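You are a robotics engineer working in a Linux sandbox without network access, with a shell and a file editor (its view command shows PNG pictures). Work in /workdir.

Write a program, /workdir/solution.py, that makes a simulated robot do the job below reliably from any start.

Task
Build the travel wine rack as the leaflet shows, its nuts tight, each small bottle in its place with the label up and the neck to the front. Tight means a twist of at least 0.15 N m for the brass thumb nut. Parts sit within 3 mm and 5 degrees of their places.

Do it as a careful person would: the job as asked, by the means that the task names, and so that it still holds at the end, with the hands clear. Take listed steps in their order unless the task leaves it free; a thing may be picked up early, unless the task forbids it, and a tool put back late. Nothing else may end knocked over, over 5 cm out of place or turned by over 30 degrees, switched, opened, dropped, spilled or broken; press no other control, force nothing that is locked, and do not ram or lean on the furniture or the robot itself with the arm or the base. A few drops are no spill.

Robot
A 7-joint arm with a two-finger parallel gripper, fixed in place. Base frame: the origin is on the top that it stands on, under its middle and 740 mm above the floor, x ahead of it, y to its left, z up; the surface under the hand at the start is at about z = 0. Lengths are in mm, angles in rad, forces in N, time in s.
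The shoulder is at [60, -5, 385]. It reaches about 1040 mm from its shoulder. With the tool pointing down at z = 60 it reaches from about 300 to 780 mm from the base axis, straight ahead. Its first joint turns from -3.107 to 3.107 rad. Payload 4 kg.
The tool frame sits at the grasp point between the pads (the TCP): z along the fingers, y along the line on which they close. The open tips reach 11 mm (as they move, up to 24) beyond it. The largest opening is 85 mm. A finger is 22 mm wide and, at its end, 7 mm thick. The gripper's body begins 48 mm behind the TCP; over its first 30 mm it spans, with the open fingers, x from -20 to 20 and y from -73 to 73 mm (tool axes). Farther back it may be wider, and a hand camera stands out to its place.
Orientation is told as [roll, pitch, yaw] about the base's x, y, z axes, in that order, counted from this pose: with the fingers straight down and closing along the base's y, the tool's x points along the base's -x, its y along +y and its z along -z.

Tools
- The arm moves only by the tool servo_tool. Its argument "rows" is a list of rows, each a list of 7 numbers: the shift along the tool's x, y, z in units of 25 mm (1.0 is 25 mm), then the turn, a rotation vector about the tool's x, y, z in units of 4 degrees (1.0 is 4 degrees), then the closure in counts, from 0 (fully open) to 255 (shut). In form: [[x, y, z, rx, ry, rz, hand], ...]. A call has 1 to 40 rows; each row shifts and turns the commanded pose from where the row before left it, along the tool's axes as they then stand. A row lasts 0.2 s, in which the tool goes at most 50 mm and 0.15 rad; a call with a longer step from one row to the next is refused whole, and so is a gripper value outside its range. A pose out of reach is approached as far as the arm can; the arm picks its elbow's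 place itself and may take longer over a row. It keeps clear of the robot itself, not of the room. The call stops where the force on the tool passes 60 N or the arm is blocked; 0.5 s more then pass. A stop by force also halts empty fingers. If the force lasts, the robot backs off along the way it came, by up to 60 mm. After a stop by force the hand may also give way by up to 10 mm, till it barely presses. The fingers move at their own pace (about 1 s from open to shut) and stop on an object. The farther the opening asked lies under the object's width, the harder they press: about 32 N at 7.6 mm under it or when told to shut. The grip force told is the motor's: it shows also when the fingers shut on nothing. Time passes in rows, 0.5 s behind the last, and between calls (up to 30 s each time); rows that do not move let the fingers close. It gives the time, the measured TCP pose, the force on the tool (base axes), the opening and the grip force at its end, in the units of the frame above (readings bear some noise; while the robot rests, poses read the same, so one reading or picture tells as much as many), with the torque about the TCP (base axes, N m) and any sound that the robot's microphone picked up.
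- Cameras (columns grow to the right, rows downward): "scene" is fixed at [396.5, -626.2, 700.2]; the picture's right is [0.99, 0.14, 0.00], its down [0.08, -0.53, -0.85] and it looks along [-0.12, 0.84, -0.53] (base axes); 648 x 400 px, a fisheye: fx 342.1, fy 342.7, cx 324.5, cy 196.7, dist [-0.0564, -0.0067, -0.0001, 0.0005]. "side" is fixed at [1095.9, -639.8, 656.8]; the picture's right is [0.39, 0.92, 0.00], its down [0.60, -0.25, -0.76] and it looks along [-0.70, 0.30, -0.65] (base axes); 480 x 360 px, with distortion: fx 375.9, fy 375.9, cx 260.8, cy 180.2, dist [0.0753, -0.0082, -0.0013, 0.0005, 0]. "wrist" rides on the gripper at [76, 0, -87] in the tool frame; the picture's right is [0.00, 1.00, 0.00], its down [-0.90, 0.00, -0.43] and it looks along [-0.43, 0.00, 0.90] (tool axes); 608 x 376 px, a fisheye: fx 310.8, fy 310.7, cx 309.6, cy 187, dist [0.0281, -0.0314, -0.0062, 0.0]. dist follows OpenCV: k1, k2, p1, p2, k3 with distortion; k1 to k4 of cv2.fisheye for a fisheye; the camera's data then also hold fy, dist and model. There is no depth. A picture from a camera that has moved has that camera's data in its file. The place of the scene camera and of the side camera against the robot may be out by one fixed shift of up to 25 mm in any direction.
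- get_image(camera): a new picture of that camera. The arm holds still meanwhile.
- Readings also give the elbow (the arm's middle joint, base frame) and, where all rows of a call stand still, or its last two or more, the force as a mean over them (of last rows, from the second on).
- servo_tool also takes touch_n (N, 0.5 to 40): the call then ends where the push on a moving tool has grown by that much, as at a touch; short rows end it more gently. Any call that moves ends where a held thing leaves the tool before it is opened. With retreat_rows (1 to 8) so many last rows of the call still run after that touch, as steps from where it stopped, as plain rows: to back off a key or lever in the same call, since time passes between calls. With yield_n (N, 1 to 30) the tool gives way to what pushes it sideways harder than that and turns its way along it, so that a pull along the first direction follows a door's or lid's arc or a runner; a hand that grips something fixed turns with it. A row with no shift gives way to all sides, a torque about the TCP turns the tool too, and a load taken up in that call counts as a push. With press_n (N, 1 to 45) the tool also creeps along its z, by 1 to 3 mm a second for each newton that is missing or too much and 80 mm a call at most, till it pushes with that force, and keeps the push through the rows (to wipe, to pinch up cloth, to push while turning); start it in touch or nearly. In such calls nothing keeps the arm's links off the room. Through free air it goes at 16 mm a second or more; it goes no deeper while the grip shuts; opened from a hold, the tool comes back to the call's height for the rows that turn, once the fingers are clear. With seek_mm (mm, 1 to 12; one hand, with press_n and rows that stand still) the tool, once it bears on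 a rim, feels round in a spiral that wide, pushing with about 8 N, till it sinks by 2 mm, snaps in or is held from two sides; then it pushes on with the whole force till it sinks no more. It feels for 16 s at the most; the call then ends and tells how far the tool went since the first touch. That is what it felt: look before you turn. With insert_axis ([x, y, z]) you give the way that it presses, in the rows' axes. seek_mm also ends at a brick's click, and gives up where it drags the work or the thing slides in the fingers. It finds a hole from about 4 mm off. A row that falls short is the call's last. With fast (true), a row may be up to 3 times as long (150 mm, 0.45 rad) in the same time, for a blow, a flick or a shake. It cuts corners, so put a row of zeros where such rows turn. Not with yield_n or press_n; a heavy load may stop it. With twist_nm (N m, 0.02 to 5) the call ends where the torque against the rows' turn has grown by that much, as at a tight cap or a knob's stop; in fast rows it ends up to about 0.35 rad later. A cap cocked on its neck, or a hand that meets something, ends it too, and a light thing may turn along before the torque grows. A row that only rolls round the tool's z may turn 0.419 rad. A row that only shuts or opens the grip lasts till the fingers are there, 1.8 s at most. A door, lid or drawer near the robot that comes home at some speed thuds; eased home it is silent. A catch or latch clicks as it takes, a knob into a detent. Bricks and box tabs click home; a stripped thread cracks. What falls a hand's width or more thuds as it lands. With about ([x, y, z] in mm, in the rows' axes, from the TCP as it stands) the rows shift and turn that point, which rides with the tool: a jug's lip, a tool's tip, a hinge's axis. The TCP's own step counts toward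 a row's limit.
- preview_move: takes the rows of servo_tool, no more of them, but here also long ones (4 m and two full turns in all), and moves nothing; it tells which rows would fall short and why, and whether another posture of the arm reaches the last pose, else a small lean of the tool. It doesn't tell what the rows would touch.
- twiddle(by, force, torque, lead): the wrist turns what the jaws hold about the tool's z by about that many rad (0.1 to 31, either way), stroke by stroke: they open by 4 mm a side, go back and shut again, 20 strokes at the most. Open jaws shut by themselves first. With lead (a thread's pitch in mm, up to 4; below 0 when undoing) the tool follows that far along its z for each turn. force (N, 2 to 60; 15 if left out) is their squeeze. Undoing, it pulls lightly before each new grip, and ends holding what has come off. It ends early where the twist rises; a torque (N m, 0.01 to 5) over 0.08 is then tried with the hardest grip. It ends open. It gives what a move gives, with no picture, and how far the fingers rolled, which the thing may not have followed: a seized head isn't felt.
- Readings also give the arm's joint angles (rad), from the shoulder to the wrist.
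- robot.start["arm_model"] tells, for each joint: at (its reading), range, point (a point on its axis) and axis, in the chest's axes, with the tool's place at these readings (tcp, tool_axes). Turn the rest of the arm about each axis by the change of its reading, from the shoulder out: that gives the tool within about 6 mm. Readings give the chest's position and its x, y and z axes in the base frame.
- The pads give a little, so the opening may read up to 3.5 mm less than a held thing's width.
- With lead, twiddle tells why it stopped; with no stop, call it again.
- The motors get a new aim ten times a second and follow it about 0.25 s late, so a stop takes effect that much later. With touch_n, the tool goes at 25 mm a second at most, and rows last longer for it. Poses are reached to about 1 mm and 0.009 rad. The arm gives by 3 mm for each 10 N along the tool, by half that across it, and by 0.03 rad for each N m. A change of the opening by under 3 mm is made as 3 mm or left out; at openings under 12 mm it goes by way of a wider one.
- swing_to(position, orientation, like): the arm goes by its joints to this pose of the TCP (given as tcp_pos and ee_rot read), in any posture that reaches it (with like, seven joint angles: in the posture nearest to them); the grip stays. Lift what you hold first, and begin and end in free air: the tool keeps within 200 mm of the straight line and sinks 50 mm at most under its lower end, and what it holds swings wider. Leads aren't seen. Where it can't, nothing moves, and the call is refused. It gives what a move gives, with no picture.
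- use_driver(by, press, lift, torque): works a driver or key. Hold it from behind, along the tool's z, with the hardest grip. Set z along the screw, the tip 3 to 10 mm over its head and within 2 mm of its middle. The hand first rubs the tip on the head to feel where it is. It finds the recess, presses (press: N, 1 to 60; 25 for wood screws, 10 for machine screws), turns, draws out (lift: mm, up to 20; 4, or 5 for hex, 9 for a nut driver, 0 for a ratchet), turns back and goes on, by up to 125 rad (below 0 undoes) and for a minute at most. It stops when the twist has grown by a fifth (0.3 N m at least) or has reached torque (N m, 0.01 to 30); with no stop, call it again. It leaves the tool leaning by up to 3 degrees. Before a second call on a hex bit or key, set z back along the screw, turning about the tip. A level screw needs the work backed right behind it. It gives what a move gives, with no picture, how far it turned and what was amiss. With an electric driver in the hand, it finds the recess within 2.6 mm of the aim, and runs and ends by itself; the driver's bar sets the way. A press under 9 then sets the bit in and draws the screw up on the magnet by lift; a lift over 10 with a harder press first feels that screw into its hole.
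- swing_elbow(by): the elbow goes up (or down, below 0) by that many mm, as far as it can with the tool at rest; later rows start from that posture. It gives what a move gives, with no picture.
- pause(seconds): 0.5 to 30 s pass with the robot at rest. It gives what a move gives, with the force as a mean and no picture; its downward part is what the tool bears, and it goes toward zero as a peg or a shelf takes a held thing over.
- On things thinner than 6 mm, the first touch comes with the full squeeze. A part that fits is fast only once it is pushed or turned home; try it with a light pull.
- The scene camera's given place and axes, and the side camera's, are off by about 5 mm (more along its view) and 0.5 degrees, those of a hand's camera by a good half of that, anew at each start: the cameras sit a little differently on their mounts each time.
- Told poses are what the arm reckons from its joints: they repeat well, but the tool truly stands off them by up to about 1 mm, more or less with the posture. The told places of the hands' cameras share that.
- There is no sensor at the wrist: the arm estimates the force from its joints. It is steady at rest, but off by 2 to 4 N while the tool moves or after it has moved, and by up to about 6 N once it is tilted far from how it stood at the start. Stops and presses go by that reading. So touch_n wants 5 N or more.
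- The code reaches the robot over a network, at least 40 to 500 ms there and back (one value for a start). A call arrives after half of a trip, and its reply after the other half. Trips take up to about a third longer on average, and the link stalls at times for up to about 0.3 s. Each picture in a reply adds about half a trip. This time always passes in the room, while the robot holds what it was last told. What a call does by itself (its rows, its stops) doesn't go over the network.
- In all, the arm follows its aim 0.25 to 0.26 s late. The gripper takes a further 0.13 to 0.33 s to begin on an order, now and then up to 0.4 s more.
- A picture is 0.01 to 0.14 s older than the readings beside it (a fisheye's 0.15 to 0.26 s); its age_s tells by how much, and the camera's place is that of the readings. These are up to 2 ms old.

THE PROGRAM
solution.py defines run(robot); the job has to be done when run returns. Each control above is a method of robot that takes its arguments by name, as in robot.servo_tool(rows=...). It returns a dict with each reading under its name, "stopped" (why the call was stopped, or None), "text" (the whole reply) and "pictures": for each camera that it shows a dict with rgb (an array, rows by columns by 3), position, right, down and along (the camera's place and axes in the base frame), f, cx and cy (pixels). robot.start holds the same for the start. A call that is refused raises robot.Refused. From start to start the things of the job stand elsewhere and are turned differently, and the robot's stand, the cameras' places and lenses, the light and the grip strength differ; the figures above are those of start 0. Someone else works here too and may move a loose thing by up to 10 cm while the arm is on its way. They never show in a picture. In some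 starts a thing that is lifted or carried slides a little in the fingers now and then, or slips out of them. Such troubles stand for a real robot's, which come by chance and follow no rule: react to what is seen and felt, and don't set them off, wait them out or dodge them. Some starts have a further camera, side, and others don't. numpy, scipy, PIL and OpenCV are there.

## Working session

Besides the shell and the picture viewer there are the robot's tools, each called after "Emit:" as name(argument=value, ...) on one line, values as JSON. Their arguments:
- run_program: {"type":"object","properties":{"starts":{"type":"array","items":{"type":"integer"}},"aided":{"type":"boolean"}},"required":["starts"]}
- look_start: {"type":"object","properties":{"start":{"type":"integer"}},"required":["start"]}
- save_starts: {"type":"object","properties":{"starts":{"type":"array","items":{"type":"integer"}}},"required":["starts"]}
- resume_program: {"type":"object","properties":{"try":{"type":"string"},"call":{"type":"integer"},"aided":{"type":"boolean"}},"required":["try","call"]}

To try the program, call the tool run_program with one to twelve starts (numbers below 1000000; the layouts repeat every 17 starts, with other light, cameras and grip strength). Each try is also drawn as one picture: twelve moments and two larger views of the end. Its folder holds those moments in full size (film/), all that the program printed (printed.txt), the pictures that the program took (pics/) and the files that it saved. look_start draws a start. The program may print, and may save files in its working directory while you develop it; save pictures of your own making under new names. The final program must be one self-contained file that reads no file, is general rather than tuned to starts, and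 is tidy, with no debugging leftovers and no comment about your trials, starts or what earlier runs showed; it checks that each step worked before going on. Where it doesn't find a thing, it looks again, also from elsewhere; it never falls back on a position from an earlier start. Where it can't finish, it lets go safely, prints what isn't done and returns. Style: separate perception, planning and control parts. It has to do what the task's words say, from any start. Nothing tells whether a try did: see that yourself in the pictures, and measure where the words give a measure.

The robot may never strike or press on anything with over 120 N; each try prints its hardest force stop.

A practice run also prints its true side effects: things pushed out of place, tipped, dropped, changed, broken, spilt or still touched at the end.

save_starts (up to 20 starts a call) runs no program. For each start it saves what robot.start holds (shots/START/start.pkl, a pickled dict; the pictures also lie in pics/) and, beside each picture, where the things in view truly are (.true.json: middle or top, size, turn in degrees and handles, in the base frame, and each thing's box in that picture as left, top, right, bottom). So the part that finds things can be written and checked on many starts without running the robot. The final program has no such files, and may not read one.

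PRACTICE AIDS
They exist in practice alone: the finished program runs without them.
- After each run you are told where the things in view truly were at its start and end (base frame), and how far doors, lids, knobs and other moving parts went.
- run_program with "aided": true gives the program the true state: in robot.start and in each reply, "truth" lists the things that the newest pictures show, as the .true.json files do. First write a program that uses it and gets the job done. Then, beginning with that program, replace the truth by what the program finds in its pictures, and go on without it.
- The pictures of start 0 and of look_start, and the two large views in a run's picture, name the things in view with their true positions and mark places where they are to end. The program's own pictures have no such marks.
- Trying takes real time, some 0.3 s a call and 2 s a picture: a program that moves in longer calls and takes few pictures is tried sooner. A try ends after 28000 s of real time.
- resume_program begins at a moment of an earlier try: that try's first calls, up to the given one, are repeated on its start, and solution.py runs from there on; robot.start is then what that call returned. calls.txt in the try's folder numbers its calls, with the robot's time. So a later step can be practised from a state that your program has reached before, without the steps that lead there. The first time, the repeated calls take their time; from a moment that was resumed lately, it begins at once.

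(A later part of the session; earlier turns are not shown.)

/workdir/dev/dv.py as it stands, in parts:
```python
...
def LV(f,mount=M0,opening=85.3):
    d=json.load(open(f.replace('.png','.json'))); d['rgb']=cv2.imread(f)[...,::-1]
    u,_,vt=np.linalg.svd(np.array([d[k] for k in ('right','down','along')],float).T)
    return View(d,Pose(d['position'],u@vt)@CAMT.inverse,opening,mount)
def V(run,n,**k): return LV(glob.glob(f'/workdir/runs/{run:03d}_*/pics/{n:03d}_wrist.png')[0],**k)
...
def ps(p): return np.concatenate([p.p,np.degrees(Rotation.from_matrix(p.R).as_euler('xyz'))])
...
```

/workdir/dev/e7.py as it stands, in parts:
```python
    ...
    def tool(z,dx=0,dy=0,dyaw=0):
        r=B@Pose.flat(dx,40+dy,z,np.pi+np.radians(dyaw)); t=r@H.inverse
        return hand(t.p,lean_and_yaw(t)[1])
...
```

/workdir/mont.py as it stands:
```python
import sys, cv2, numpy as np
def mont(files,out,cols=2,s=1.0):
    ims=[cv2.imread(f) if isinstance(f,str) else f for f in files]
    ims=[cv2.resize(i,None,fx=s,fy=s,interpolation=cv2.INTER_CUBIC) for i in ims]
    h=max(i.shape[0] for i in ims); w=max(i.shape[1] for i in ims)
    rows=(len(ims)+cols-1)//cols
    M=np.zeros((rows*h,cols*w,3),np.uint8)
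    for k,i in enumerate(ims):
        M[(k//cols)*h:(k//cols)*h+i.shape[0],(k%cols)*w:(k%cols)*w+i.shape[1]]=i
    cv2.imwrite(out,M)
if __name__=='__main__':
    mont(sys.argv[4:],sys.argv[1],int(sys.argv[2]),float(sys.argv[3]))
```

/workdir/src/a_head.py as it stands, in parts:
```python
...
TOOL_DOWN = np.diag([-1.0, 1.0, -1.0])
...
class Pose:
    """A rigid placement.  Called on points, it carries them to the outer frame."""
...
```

View /workdir/v/s1.png

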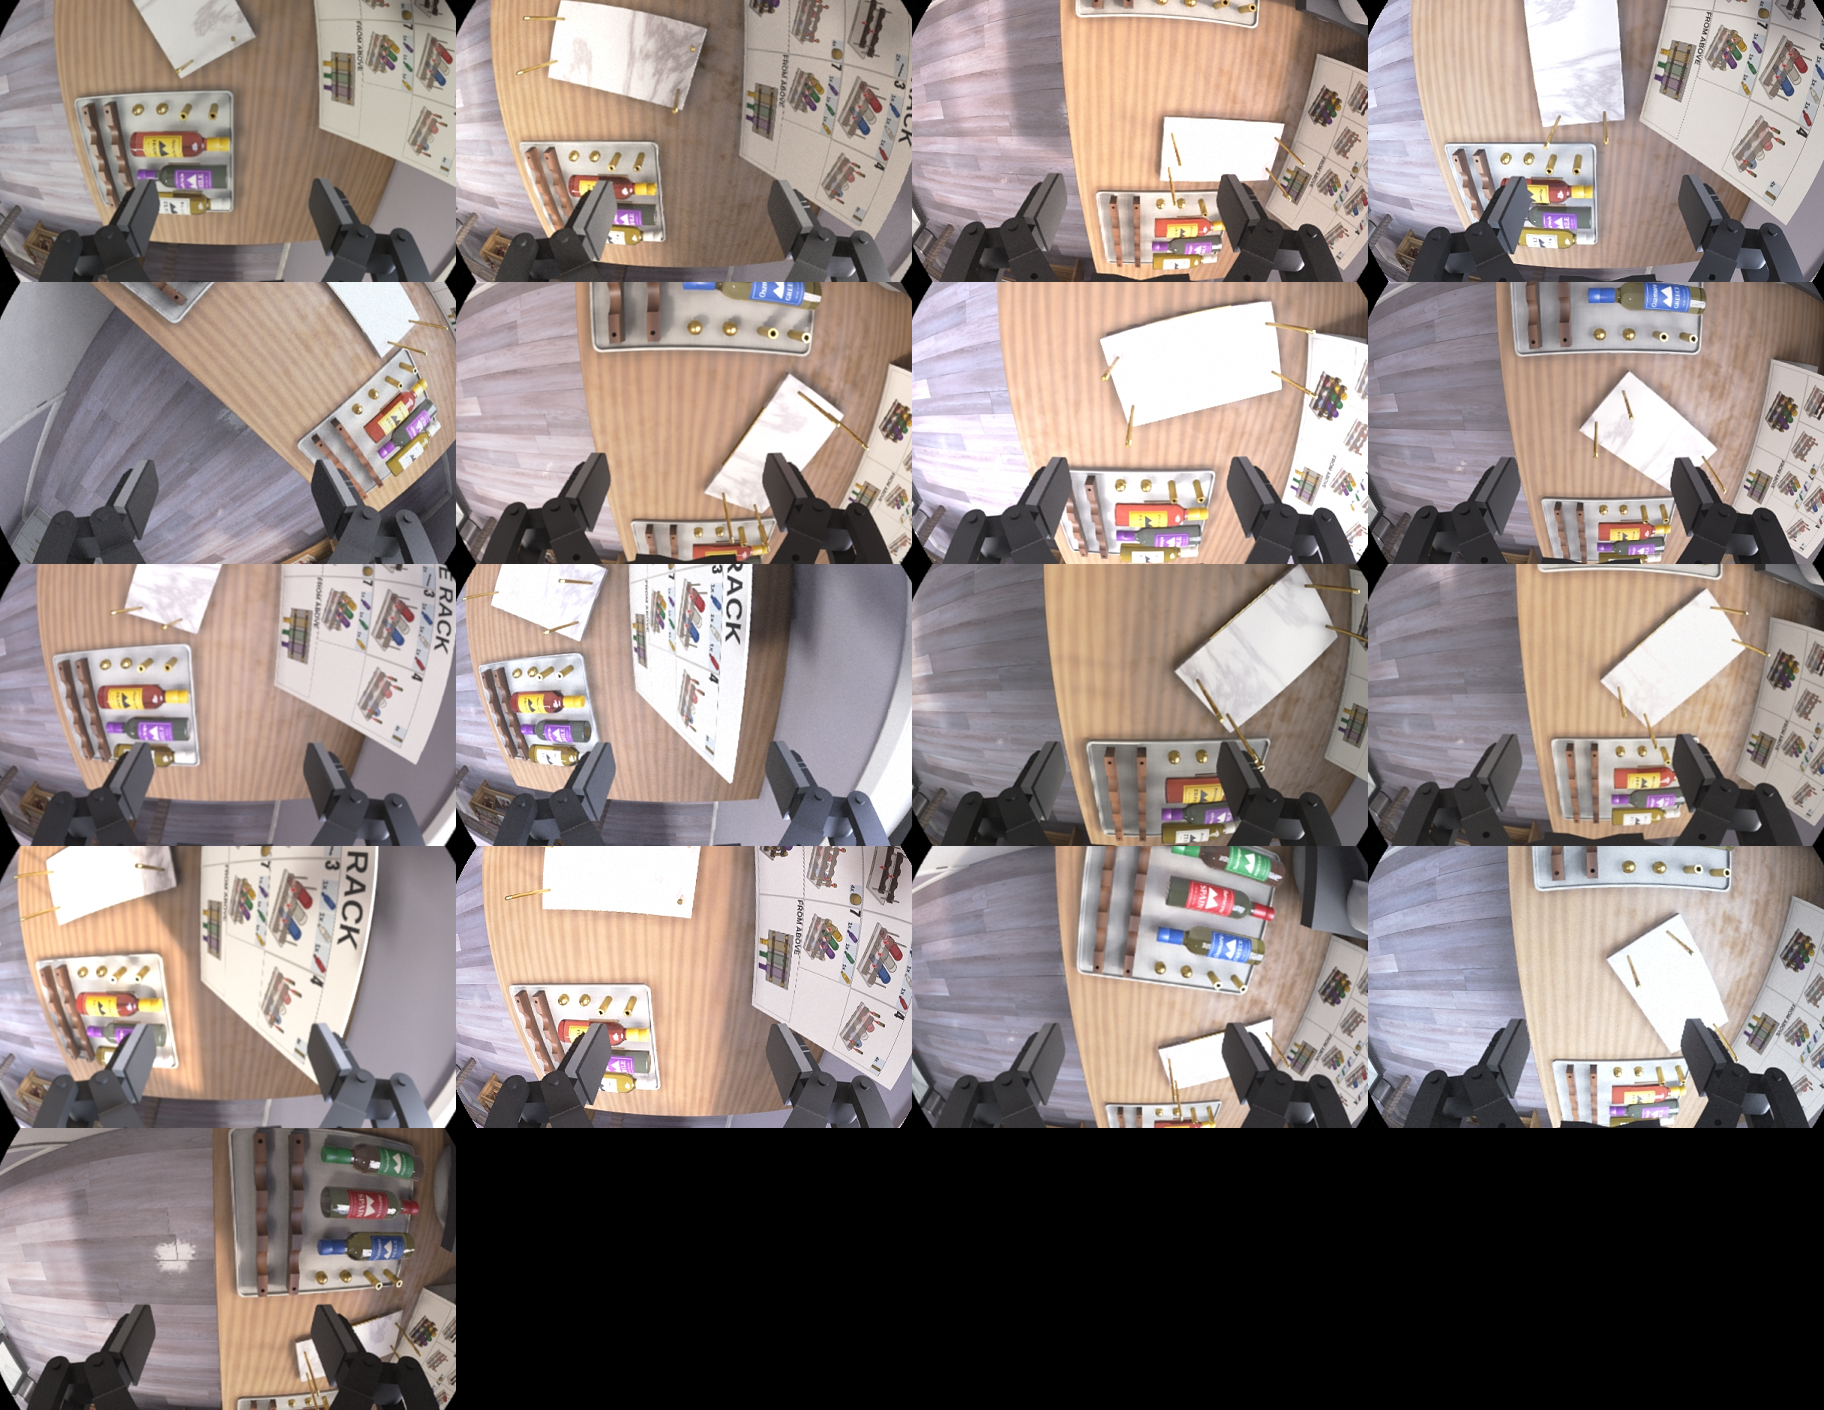

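```bash
cd /workdir; cat dev/e3.py | head -30; grep -n "get_image" runs/005_start0/calls.txt | head; python3 mont.py v/s2.png 2 1.5 runs/005_start0/pics/101_scene.png runs/005_start0/pics/103_scene.png runs/005_start0/pics/113_scene.png runs/005_start0/pics/116_scene.png
```

```text
def err(a,p,R):
    return np.round(np.array(p)-a.p,2), np.round(Rot.from_matrix(R@a.R.T).as_rotvec()*1000,1)
def run(robot):
    a=Arm(robot)
    for p,y in (([358,-259,200],0.5),([400,-300,190],0.7),([100,-420,100],0),([680,-420,100],0)):
        R=down(y)
        a.go(p,R); print('go',err(a,p,R),a.last['t'],a.last['contact_force'])
        for i in range(2):
            a.grip(0); print(' zero',err(a,p,R),a.last['t'],a.last['contact_force'])
        for i in range(5):
            a.go(p,R); print(' corr',err(a,p,R),a.last['t'],a.last['contact_force'])
        for i in range(6):
            a.last=robot.servo_tool(rows=[[0.01,0,0,0,0,0,0]]); print(' x.25',err(a,p,R),a.last['contact_force'])
        for i in range(6):
            a.last=robot.servo_tool(rows=[[0,0,0,0,0,0.025,0]]); print(' rz.1',err(a,p,R),a.last['contact_force'])
        a.go([p[0],p[1],220],R)
    a.go([620,-420,330],down(0.4)); a.pic('side');a.pic('scene')
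    a.go([450,-400,430],down(0.145));a.pic('scene')
    for h in (0,50,100,150,180,200,220,255):
        a.grip(h); print(h,a.last['gripper_width'],a.last['grip_force'],a.last['t'])
    a.pic('scene'); a.pic()
    a.go([450,-400,430],down(0.145+np.pi/2));a.pic('scene')
86:86 80.3 s get_image
87:87 80.3 s get_image
89:89 82.6 s get_image
98:98 91.6 s get_image
99:99 91.7 s get_image
101:101 94.7 s get_image
```

View /workdir/v/s2.png

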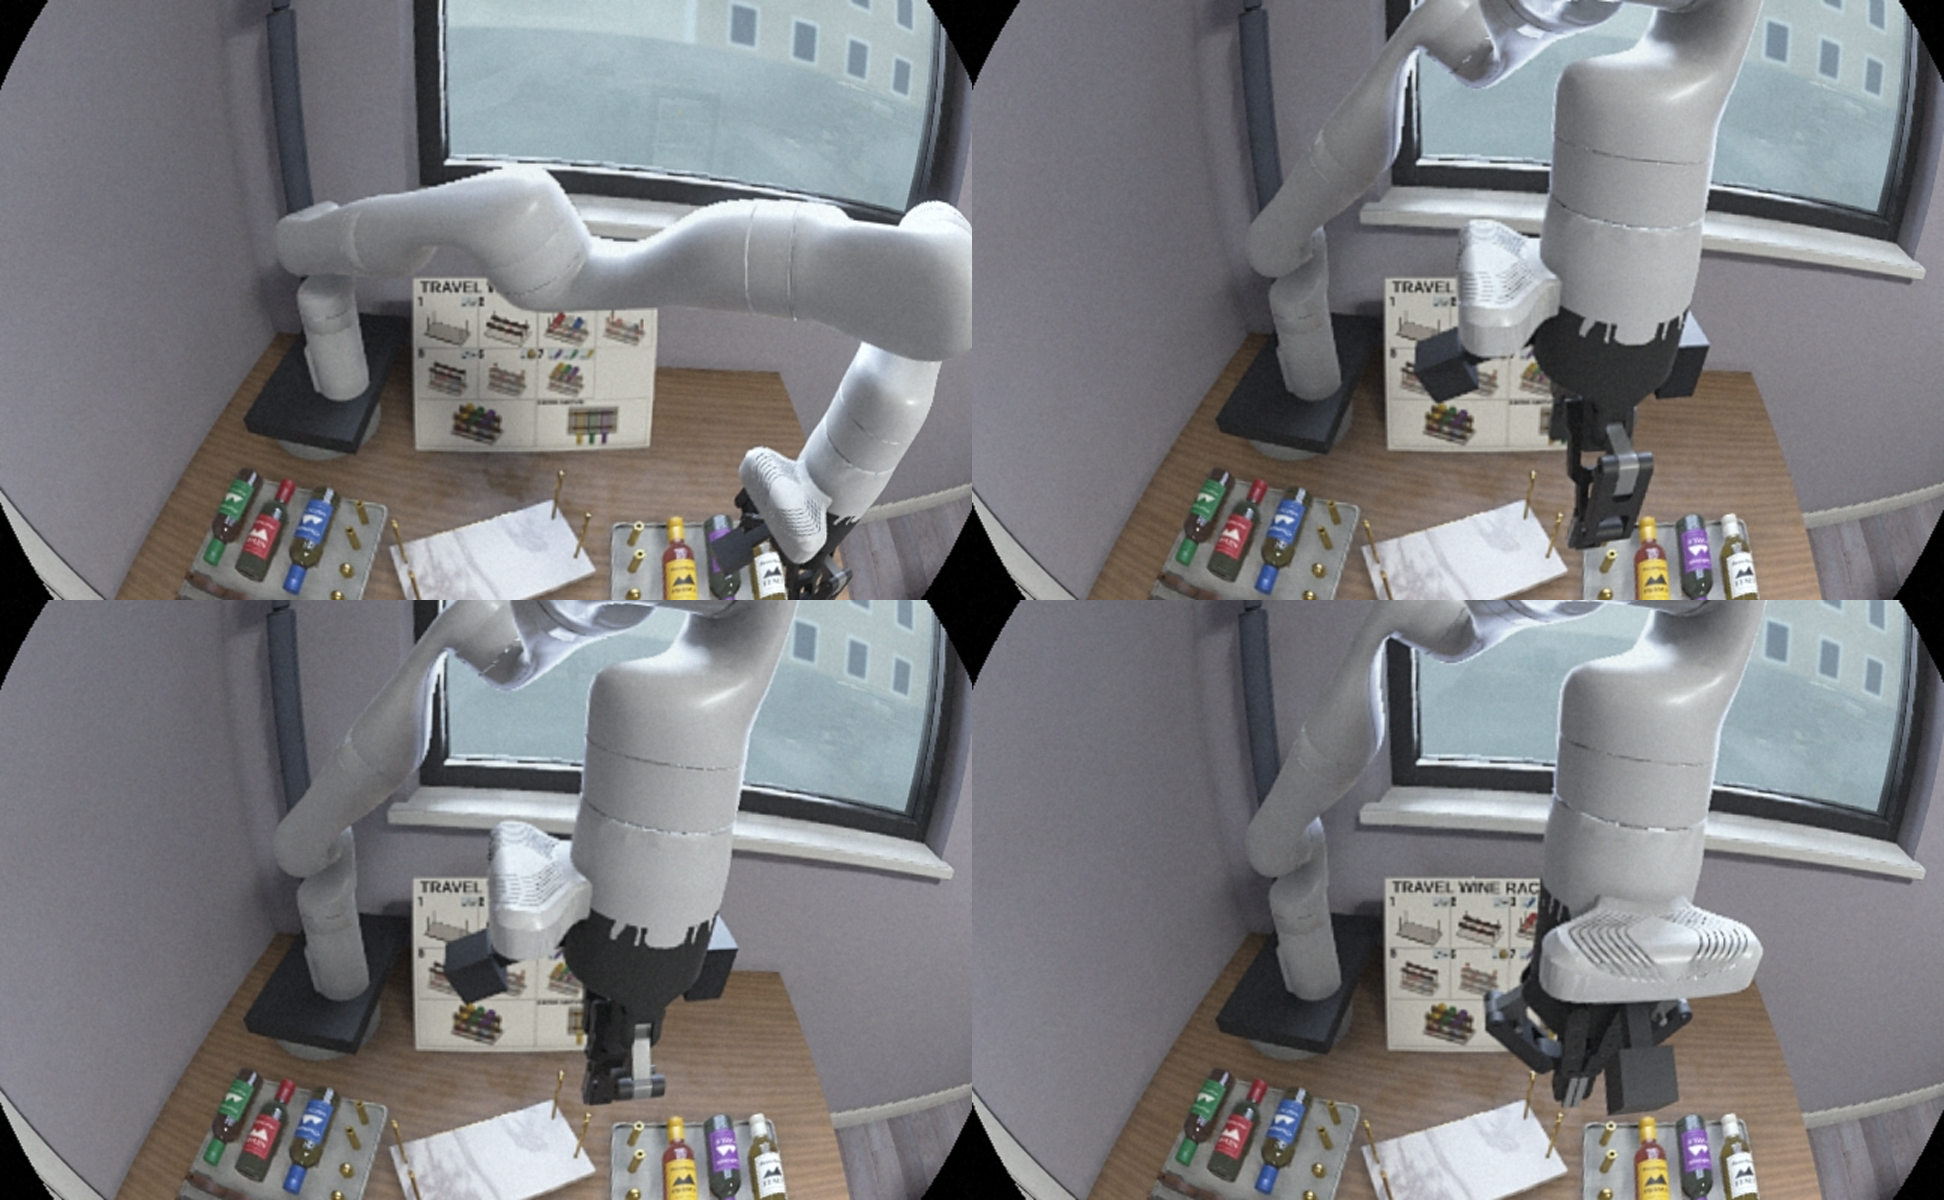

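```bash
cd /workdir; cat > dev/t2.py <<'E'
exec(open('/workdir/dev/dv.py').read())
for f in sorted(glob.glob('runs/00[348]*/pics/*_wrist.png')):
    v=LV(f); print(f[5:8],f[-13:-10],ps(Pose(v.tool.p,v.tool.R@TOOL_DOWN)).round(0),end=' | ')
E
python3 dev/t2.py
```

```text
003 000 [ 518. -168.  335.   -0.   -0.    0.] | 003 002 [ 370. -281.  380.    0.   -0.   90.] | 003 004 [ 372. -181.  300.   -0.  -40.   90.] | 003 007 [ 300. -130.  250.    1.  -40.   90.] | 003 009 [ 451. -130.  249.    0.  -40.   90.] | 003 011 [ 450. -141.  201.   -1.  -34.   90.] | 003 013 [ 302. -140.  200.    0.  -34.   90.] | 003 016 [ 358. -260.  300.   -0.   -0.   90.] | 003 018 [ 357. -261.  199.    0.    0.   90.] | 003 020 [ 359. -259.  201.   -0.   -0.   -0.] | 003 023 [ 359. -259.  200.    0.    0.  -90.] | 003 025 [ 102. -350.  250.    0.    0.  -90.] | 003 027 [ 100. -400.  120.    0.    0.  -90.] | 003 030 [ 151. -331.  100.   -0.   -0.  -90.] | 003 032 [ 150. -331.  100.    0.   -0.    0.] | 003 035 [  42. -450.  120.    0.   -0.   -0.] | 004 000 [ 518. -168.  335.   -0.   -0.    0.] | 004 004 [251.  84. 259.   0. -29.  98.] | 004 006 [348. 100. 261.   0. -30.  98.] | 004 008 [438. 112. 262.   0. -30.  98.] | 004 010 [537. 127. 263.   0. -30.  98.] | 004 013 [545.  75. 187.  -0. -30.  98.] | 004 015 [447.  62. 187.  -0. -30.  99.] | 004 017 [346.  47. 188.   0. -30.  98.] | 004 019 [258.  34. 188.   0. -30.  98.] | 004 022 [303.  -0. 155.   0. -30.  99.] | 004 024 [500.  29. 156.   0. -30.  99.] | 004 028 [ 307. -166.  181.   -0.   -6.  -61.] | 004 034 [  43. -374.  120.   -0.  -23.  -90.] | 004 039 [  49. -509.  108.    0.  -43.   90.] | 004 041 [ 151. -448.  102.   -0.  -34.   91.] | 004 044 [ 151. -403.   90.    0.  -17.   90.] | 008 000 [ 518. -168.  335.   -0.   -0.    0.] | 008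 002 [ 359. -259.  250.    0.    9.    0.] | 008 005 [ 359. -259.  250.    0.    9.   46.] | 008 007 [ 359. -260.  250.    0.    9.   92.] | 008 010 [ 359. -259.  250.    0.    9.  137.] | 008 012 [ 359. -259.  250.    0.    9. -177.] | 008 015 [ 360. -259.  250.    0.    9. -131.] | 008 017 [ 359. -259.  250.    0.    9.  -85.] | 008 021 [ 257. -316.  165.    0.   -0. -151.] | 008 024 [ 213. -340.  180.    0.   -0. -151.] | 008 026 [ 256. -316.  200.    0.   23. -151.] | 008 029 [ 283. -302.  200.   -0.  -17. -151.] | 008 034 [ 462. -202.  165.    0.    0.   29.] | 008 036 [ 506. -178.  181.    0.    0.   29.] | 008 038 [ 462. -202.  201.   -0.   23.   29.] | 008 041 [ 435. -216.  200.   -0.  -17.   29.] | 008 046 [ 132. -379.  143.   -0.   11.   -0.] | 008 048 [ 131. -378.  142.    0.   12.   46.] | 008 051 [ 130. -379.  143.   -0.   12.   92.] | 008 053 [ 129. -379.  143.    0.   12.  137.] | 008 056 [ 129. -380.  142.   -0.   11. -177.] | 008 058 [ 130. -381.  143.    0.   12. -131.] | 008 062 [  26. -424.   82.   -0.    6. -177.] | 008 067 [  40. -408.   82.   -0.    6.   92.] | 008 072 [  58. -423.   82.   -0.    6.    0.] | 008 077 [ 131. -275.  103.    0.    6. -169.] | 008 082 [ 114. -276.   88.    0.    6. -172.] | 008 086 [ 101. -276.   93.    0.    6. -176.] | 008 091 [  89. -271.  100.    1.    7.  178.] | 008 095 [  78. -268.   98.    1.    7.  174.] | 008 100 [  66. -263.   96.    1.    8.  170.] | 008 104 [  58. -262.  111.    1.    8.  166.] | 008 108 [  48. -258.  125.    0.    8.  163.] | 008 113 [  35. -254.  129.   -0.    8.  159.] | 
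```

```bash
cd /workdir; cat > dev/t2.py <<'E'
exec(open('/workdir/dev/dv.py').read())
mont([V(r,n).rgb[...,::-1] for r,n in ((3,25),(3,35),(4,39),(4,34))],'v/a.png',2,1.5)
E
python3 dev/t2.py
```

```text
(no output)
```

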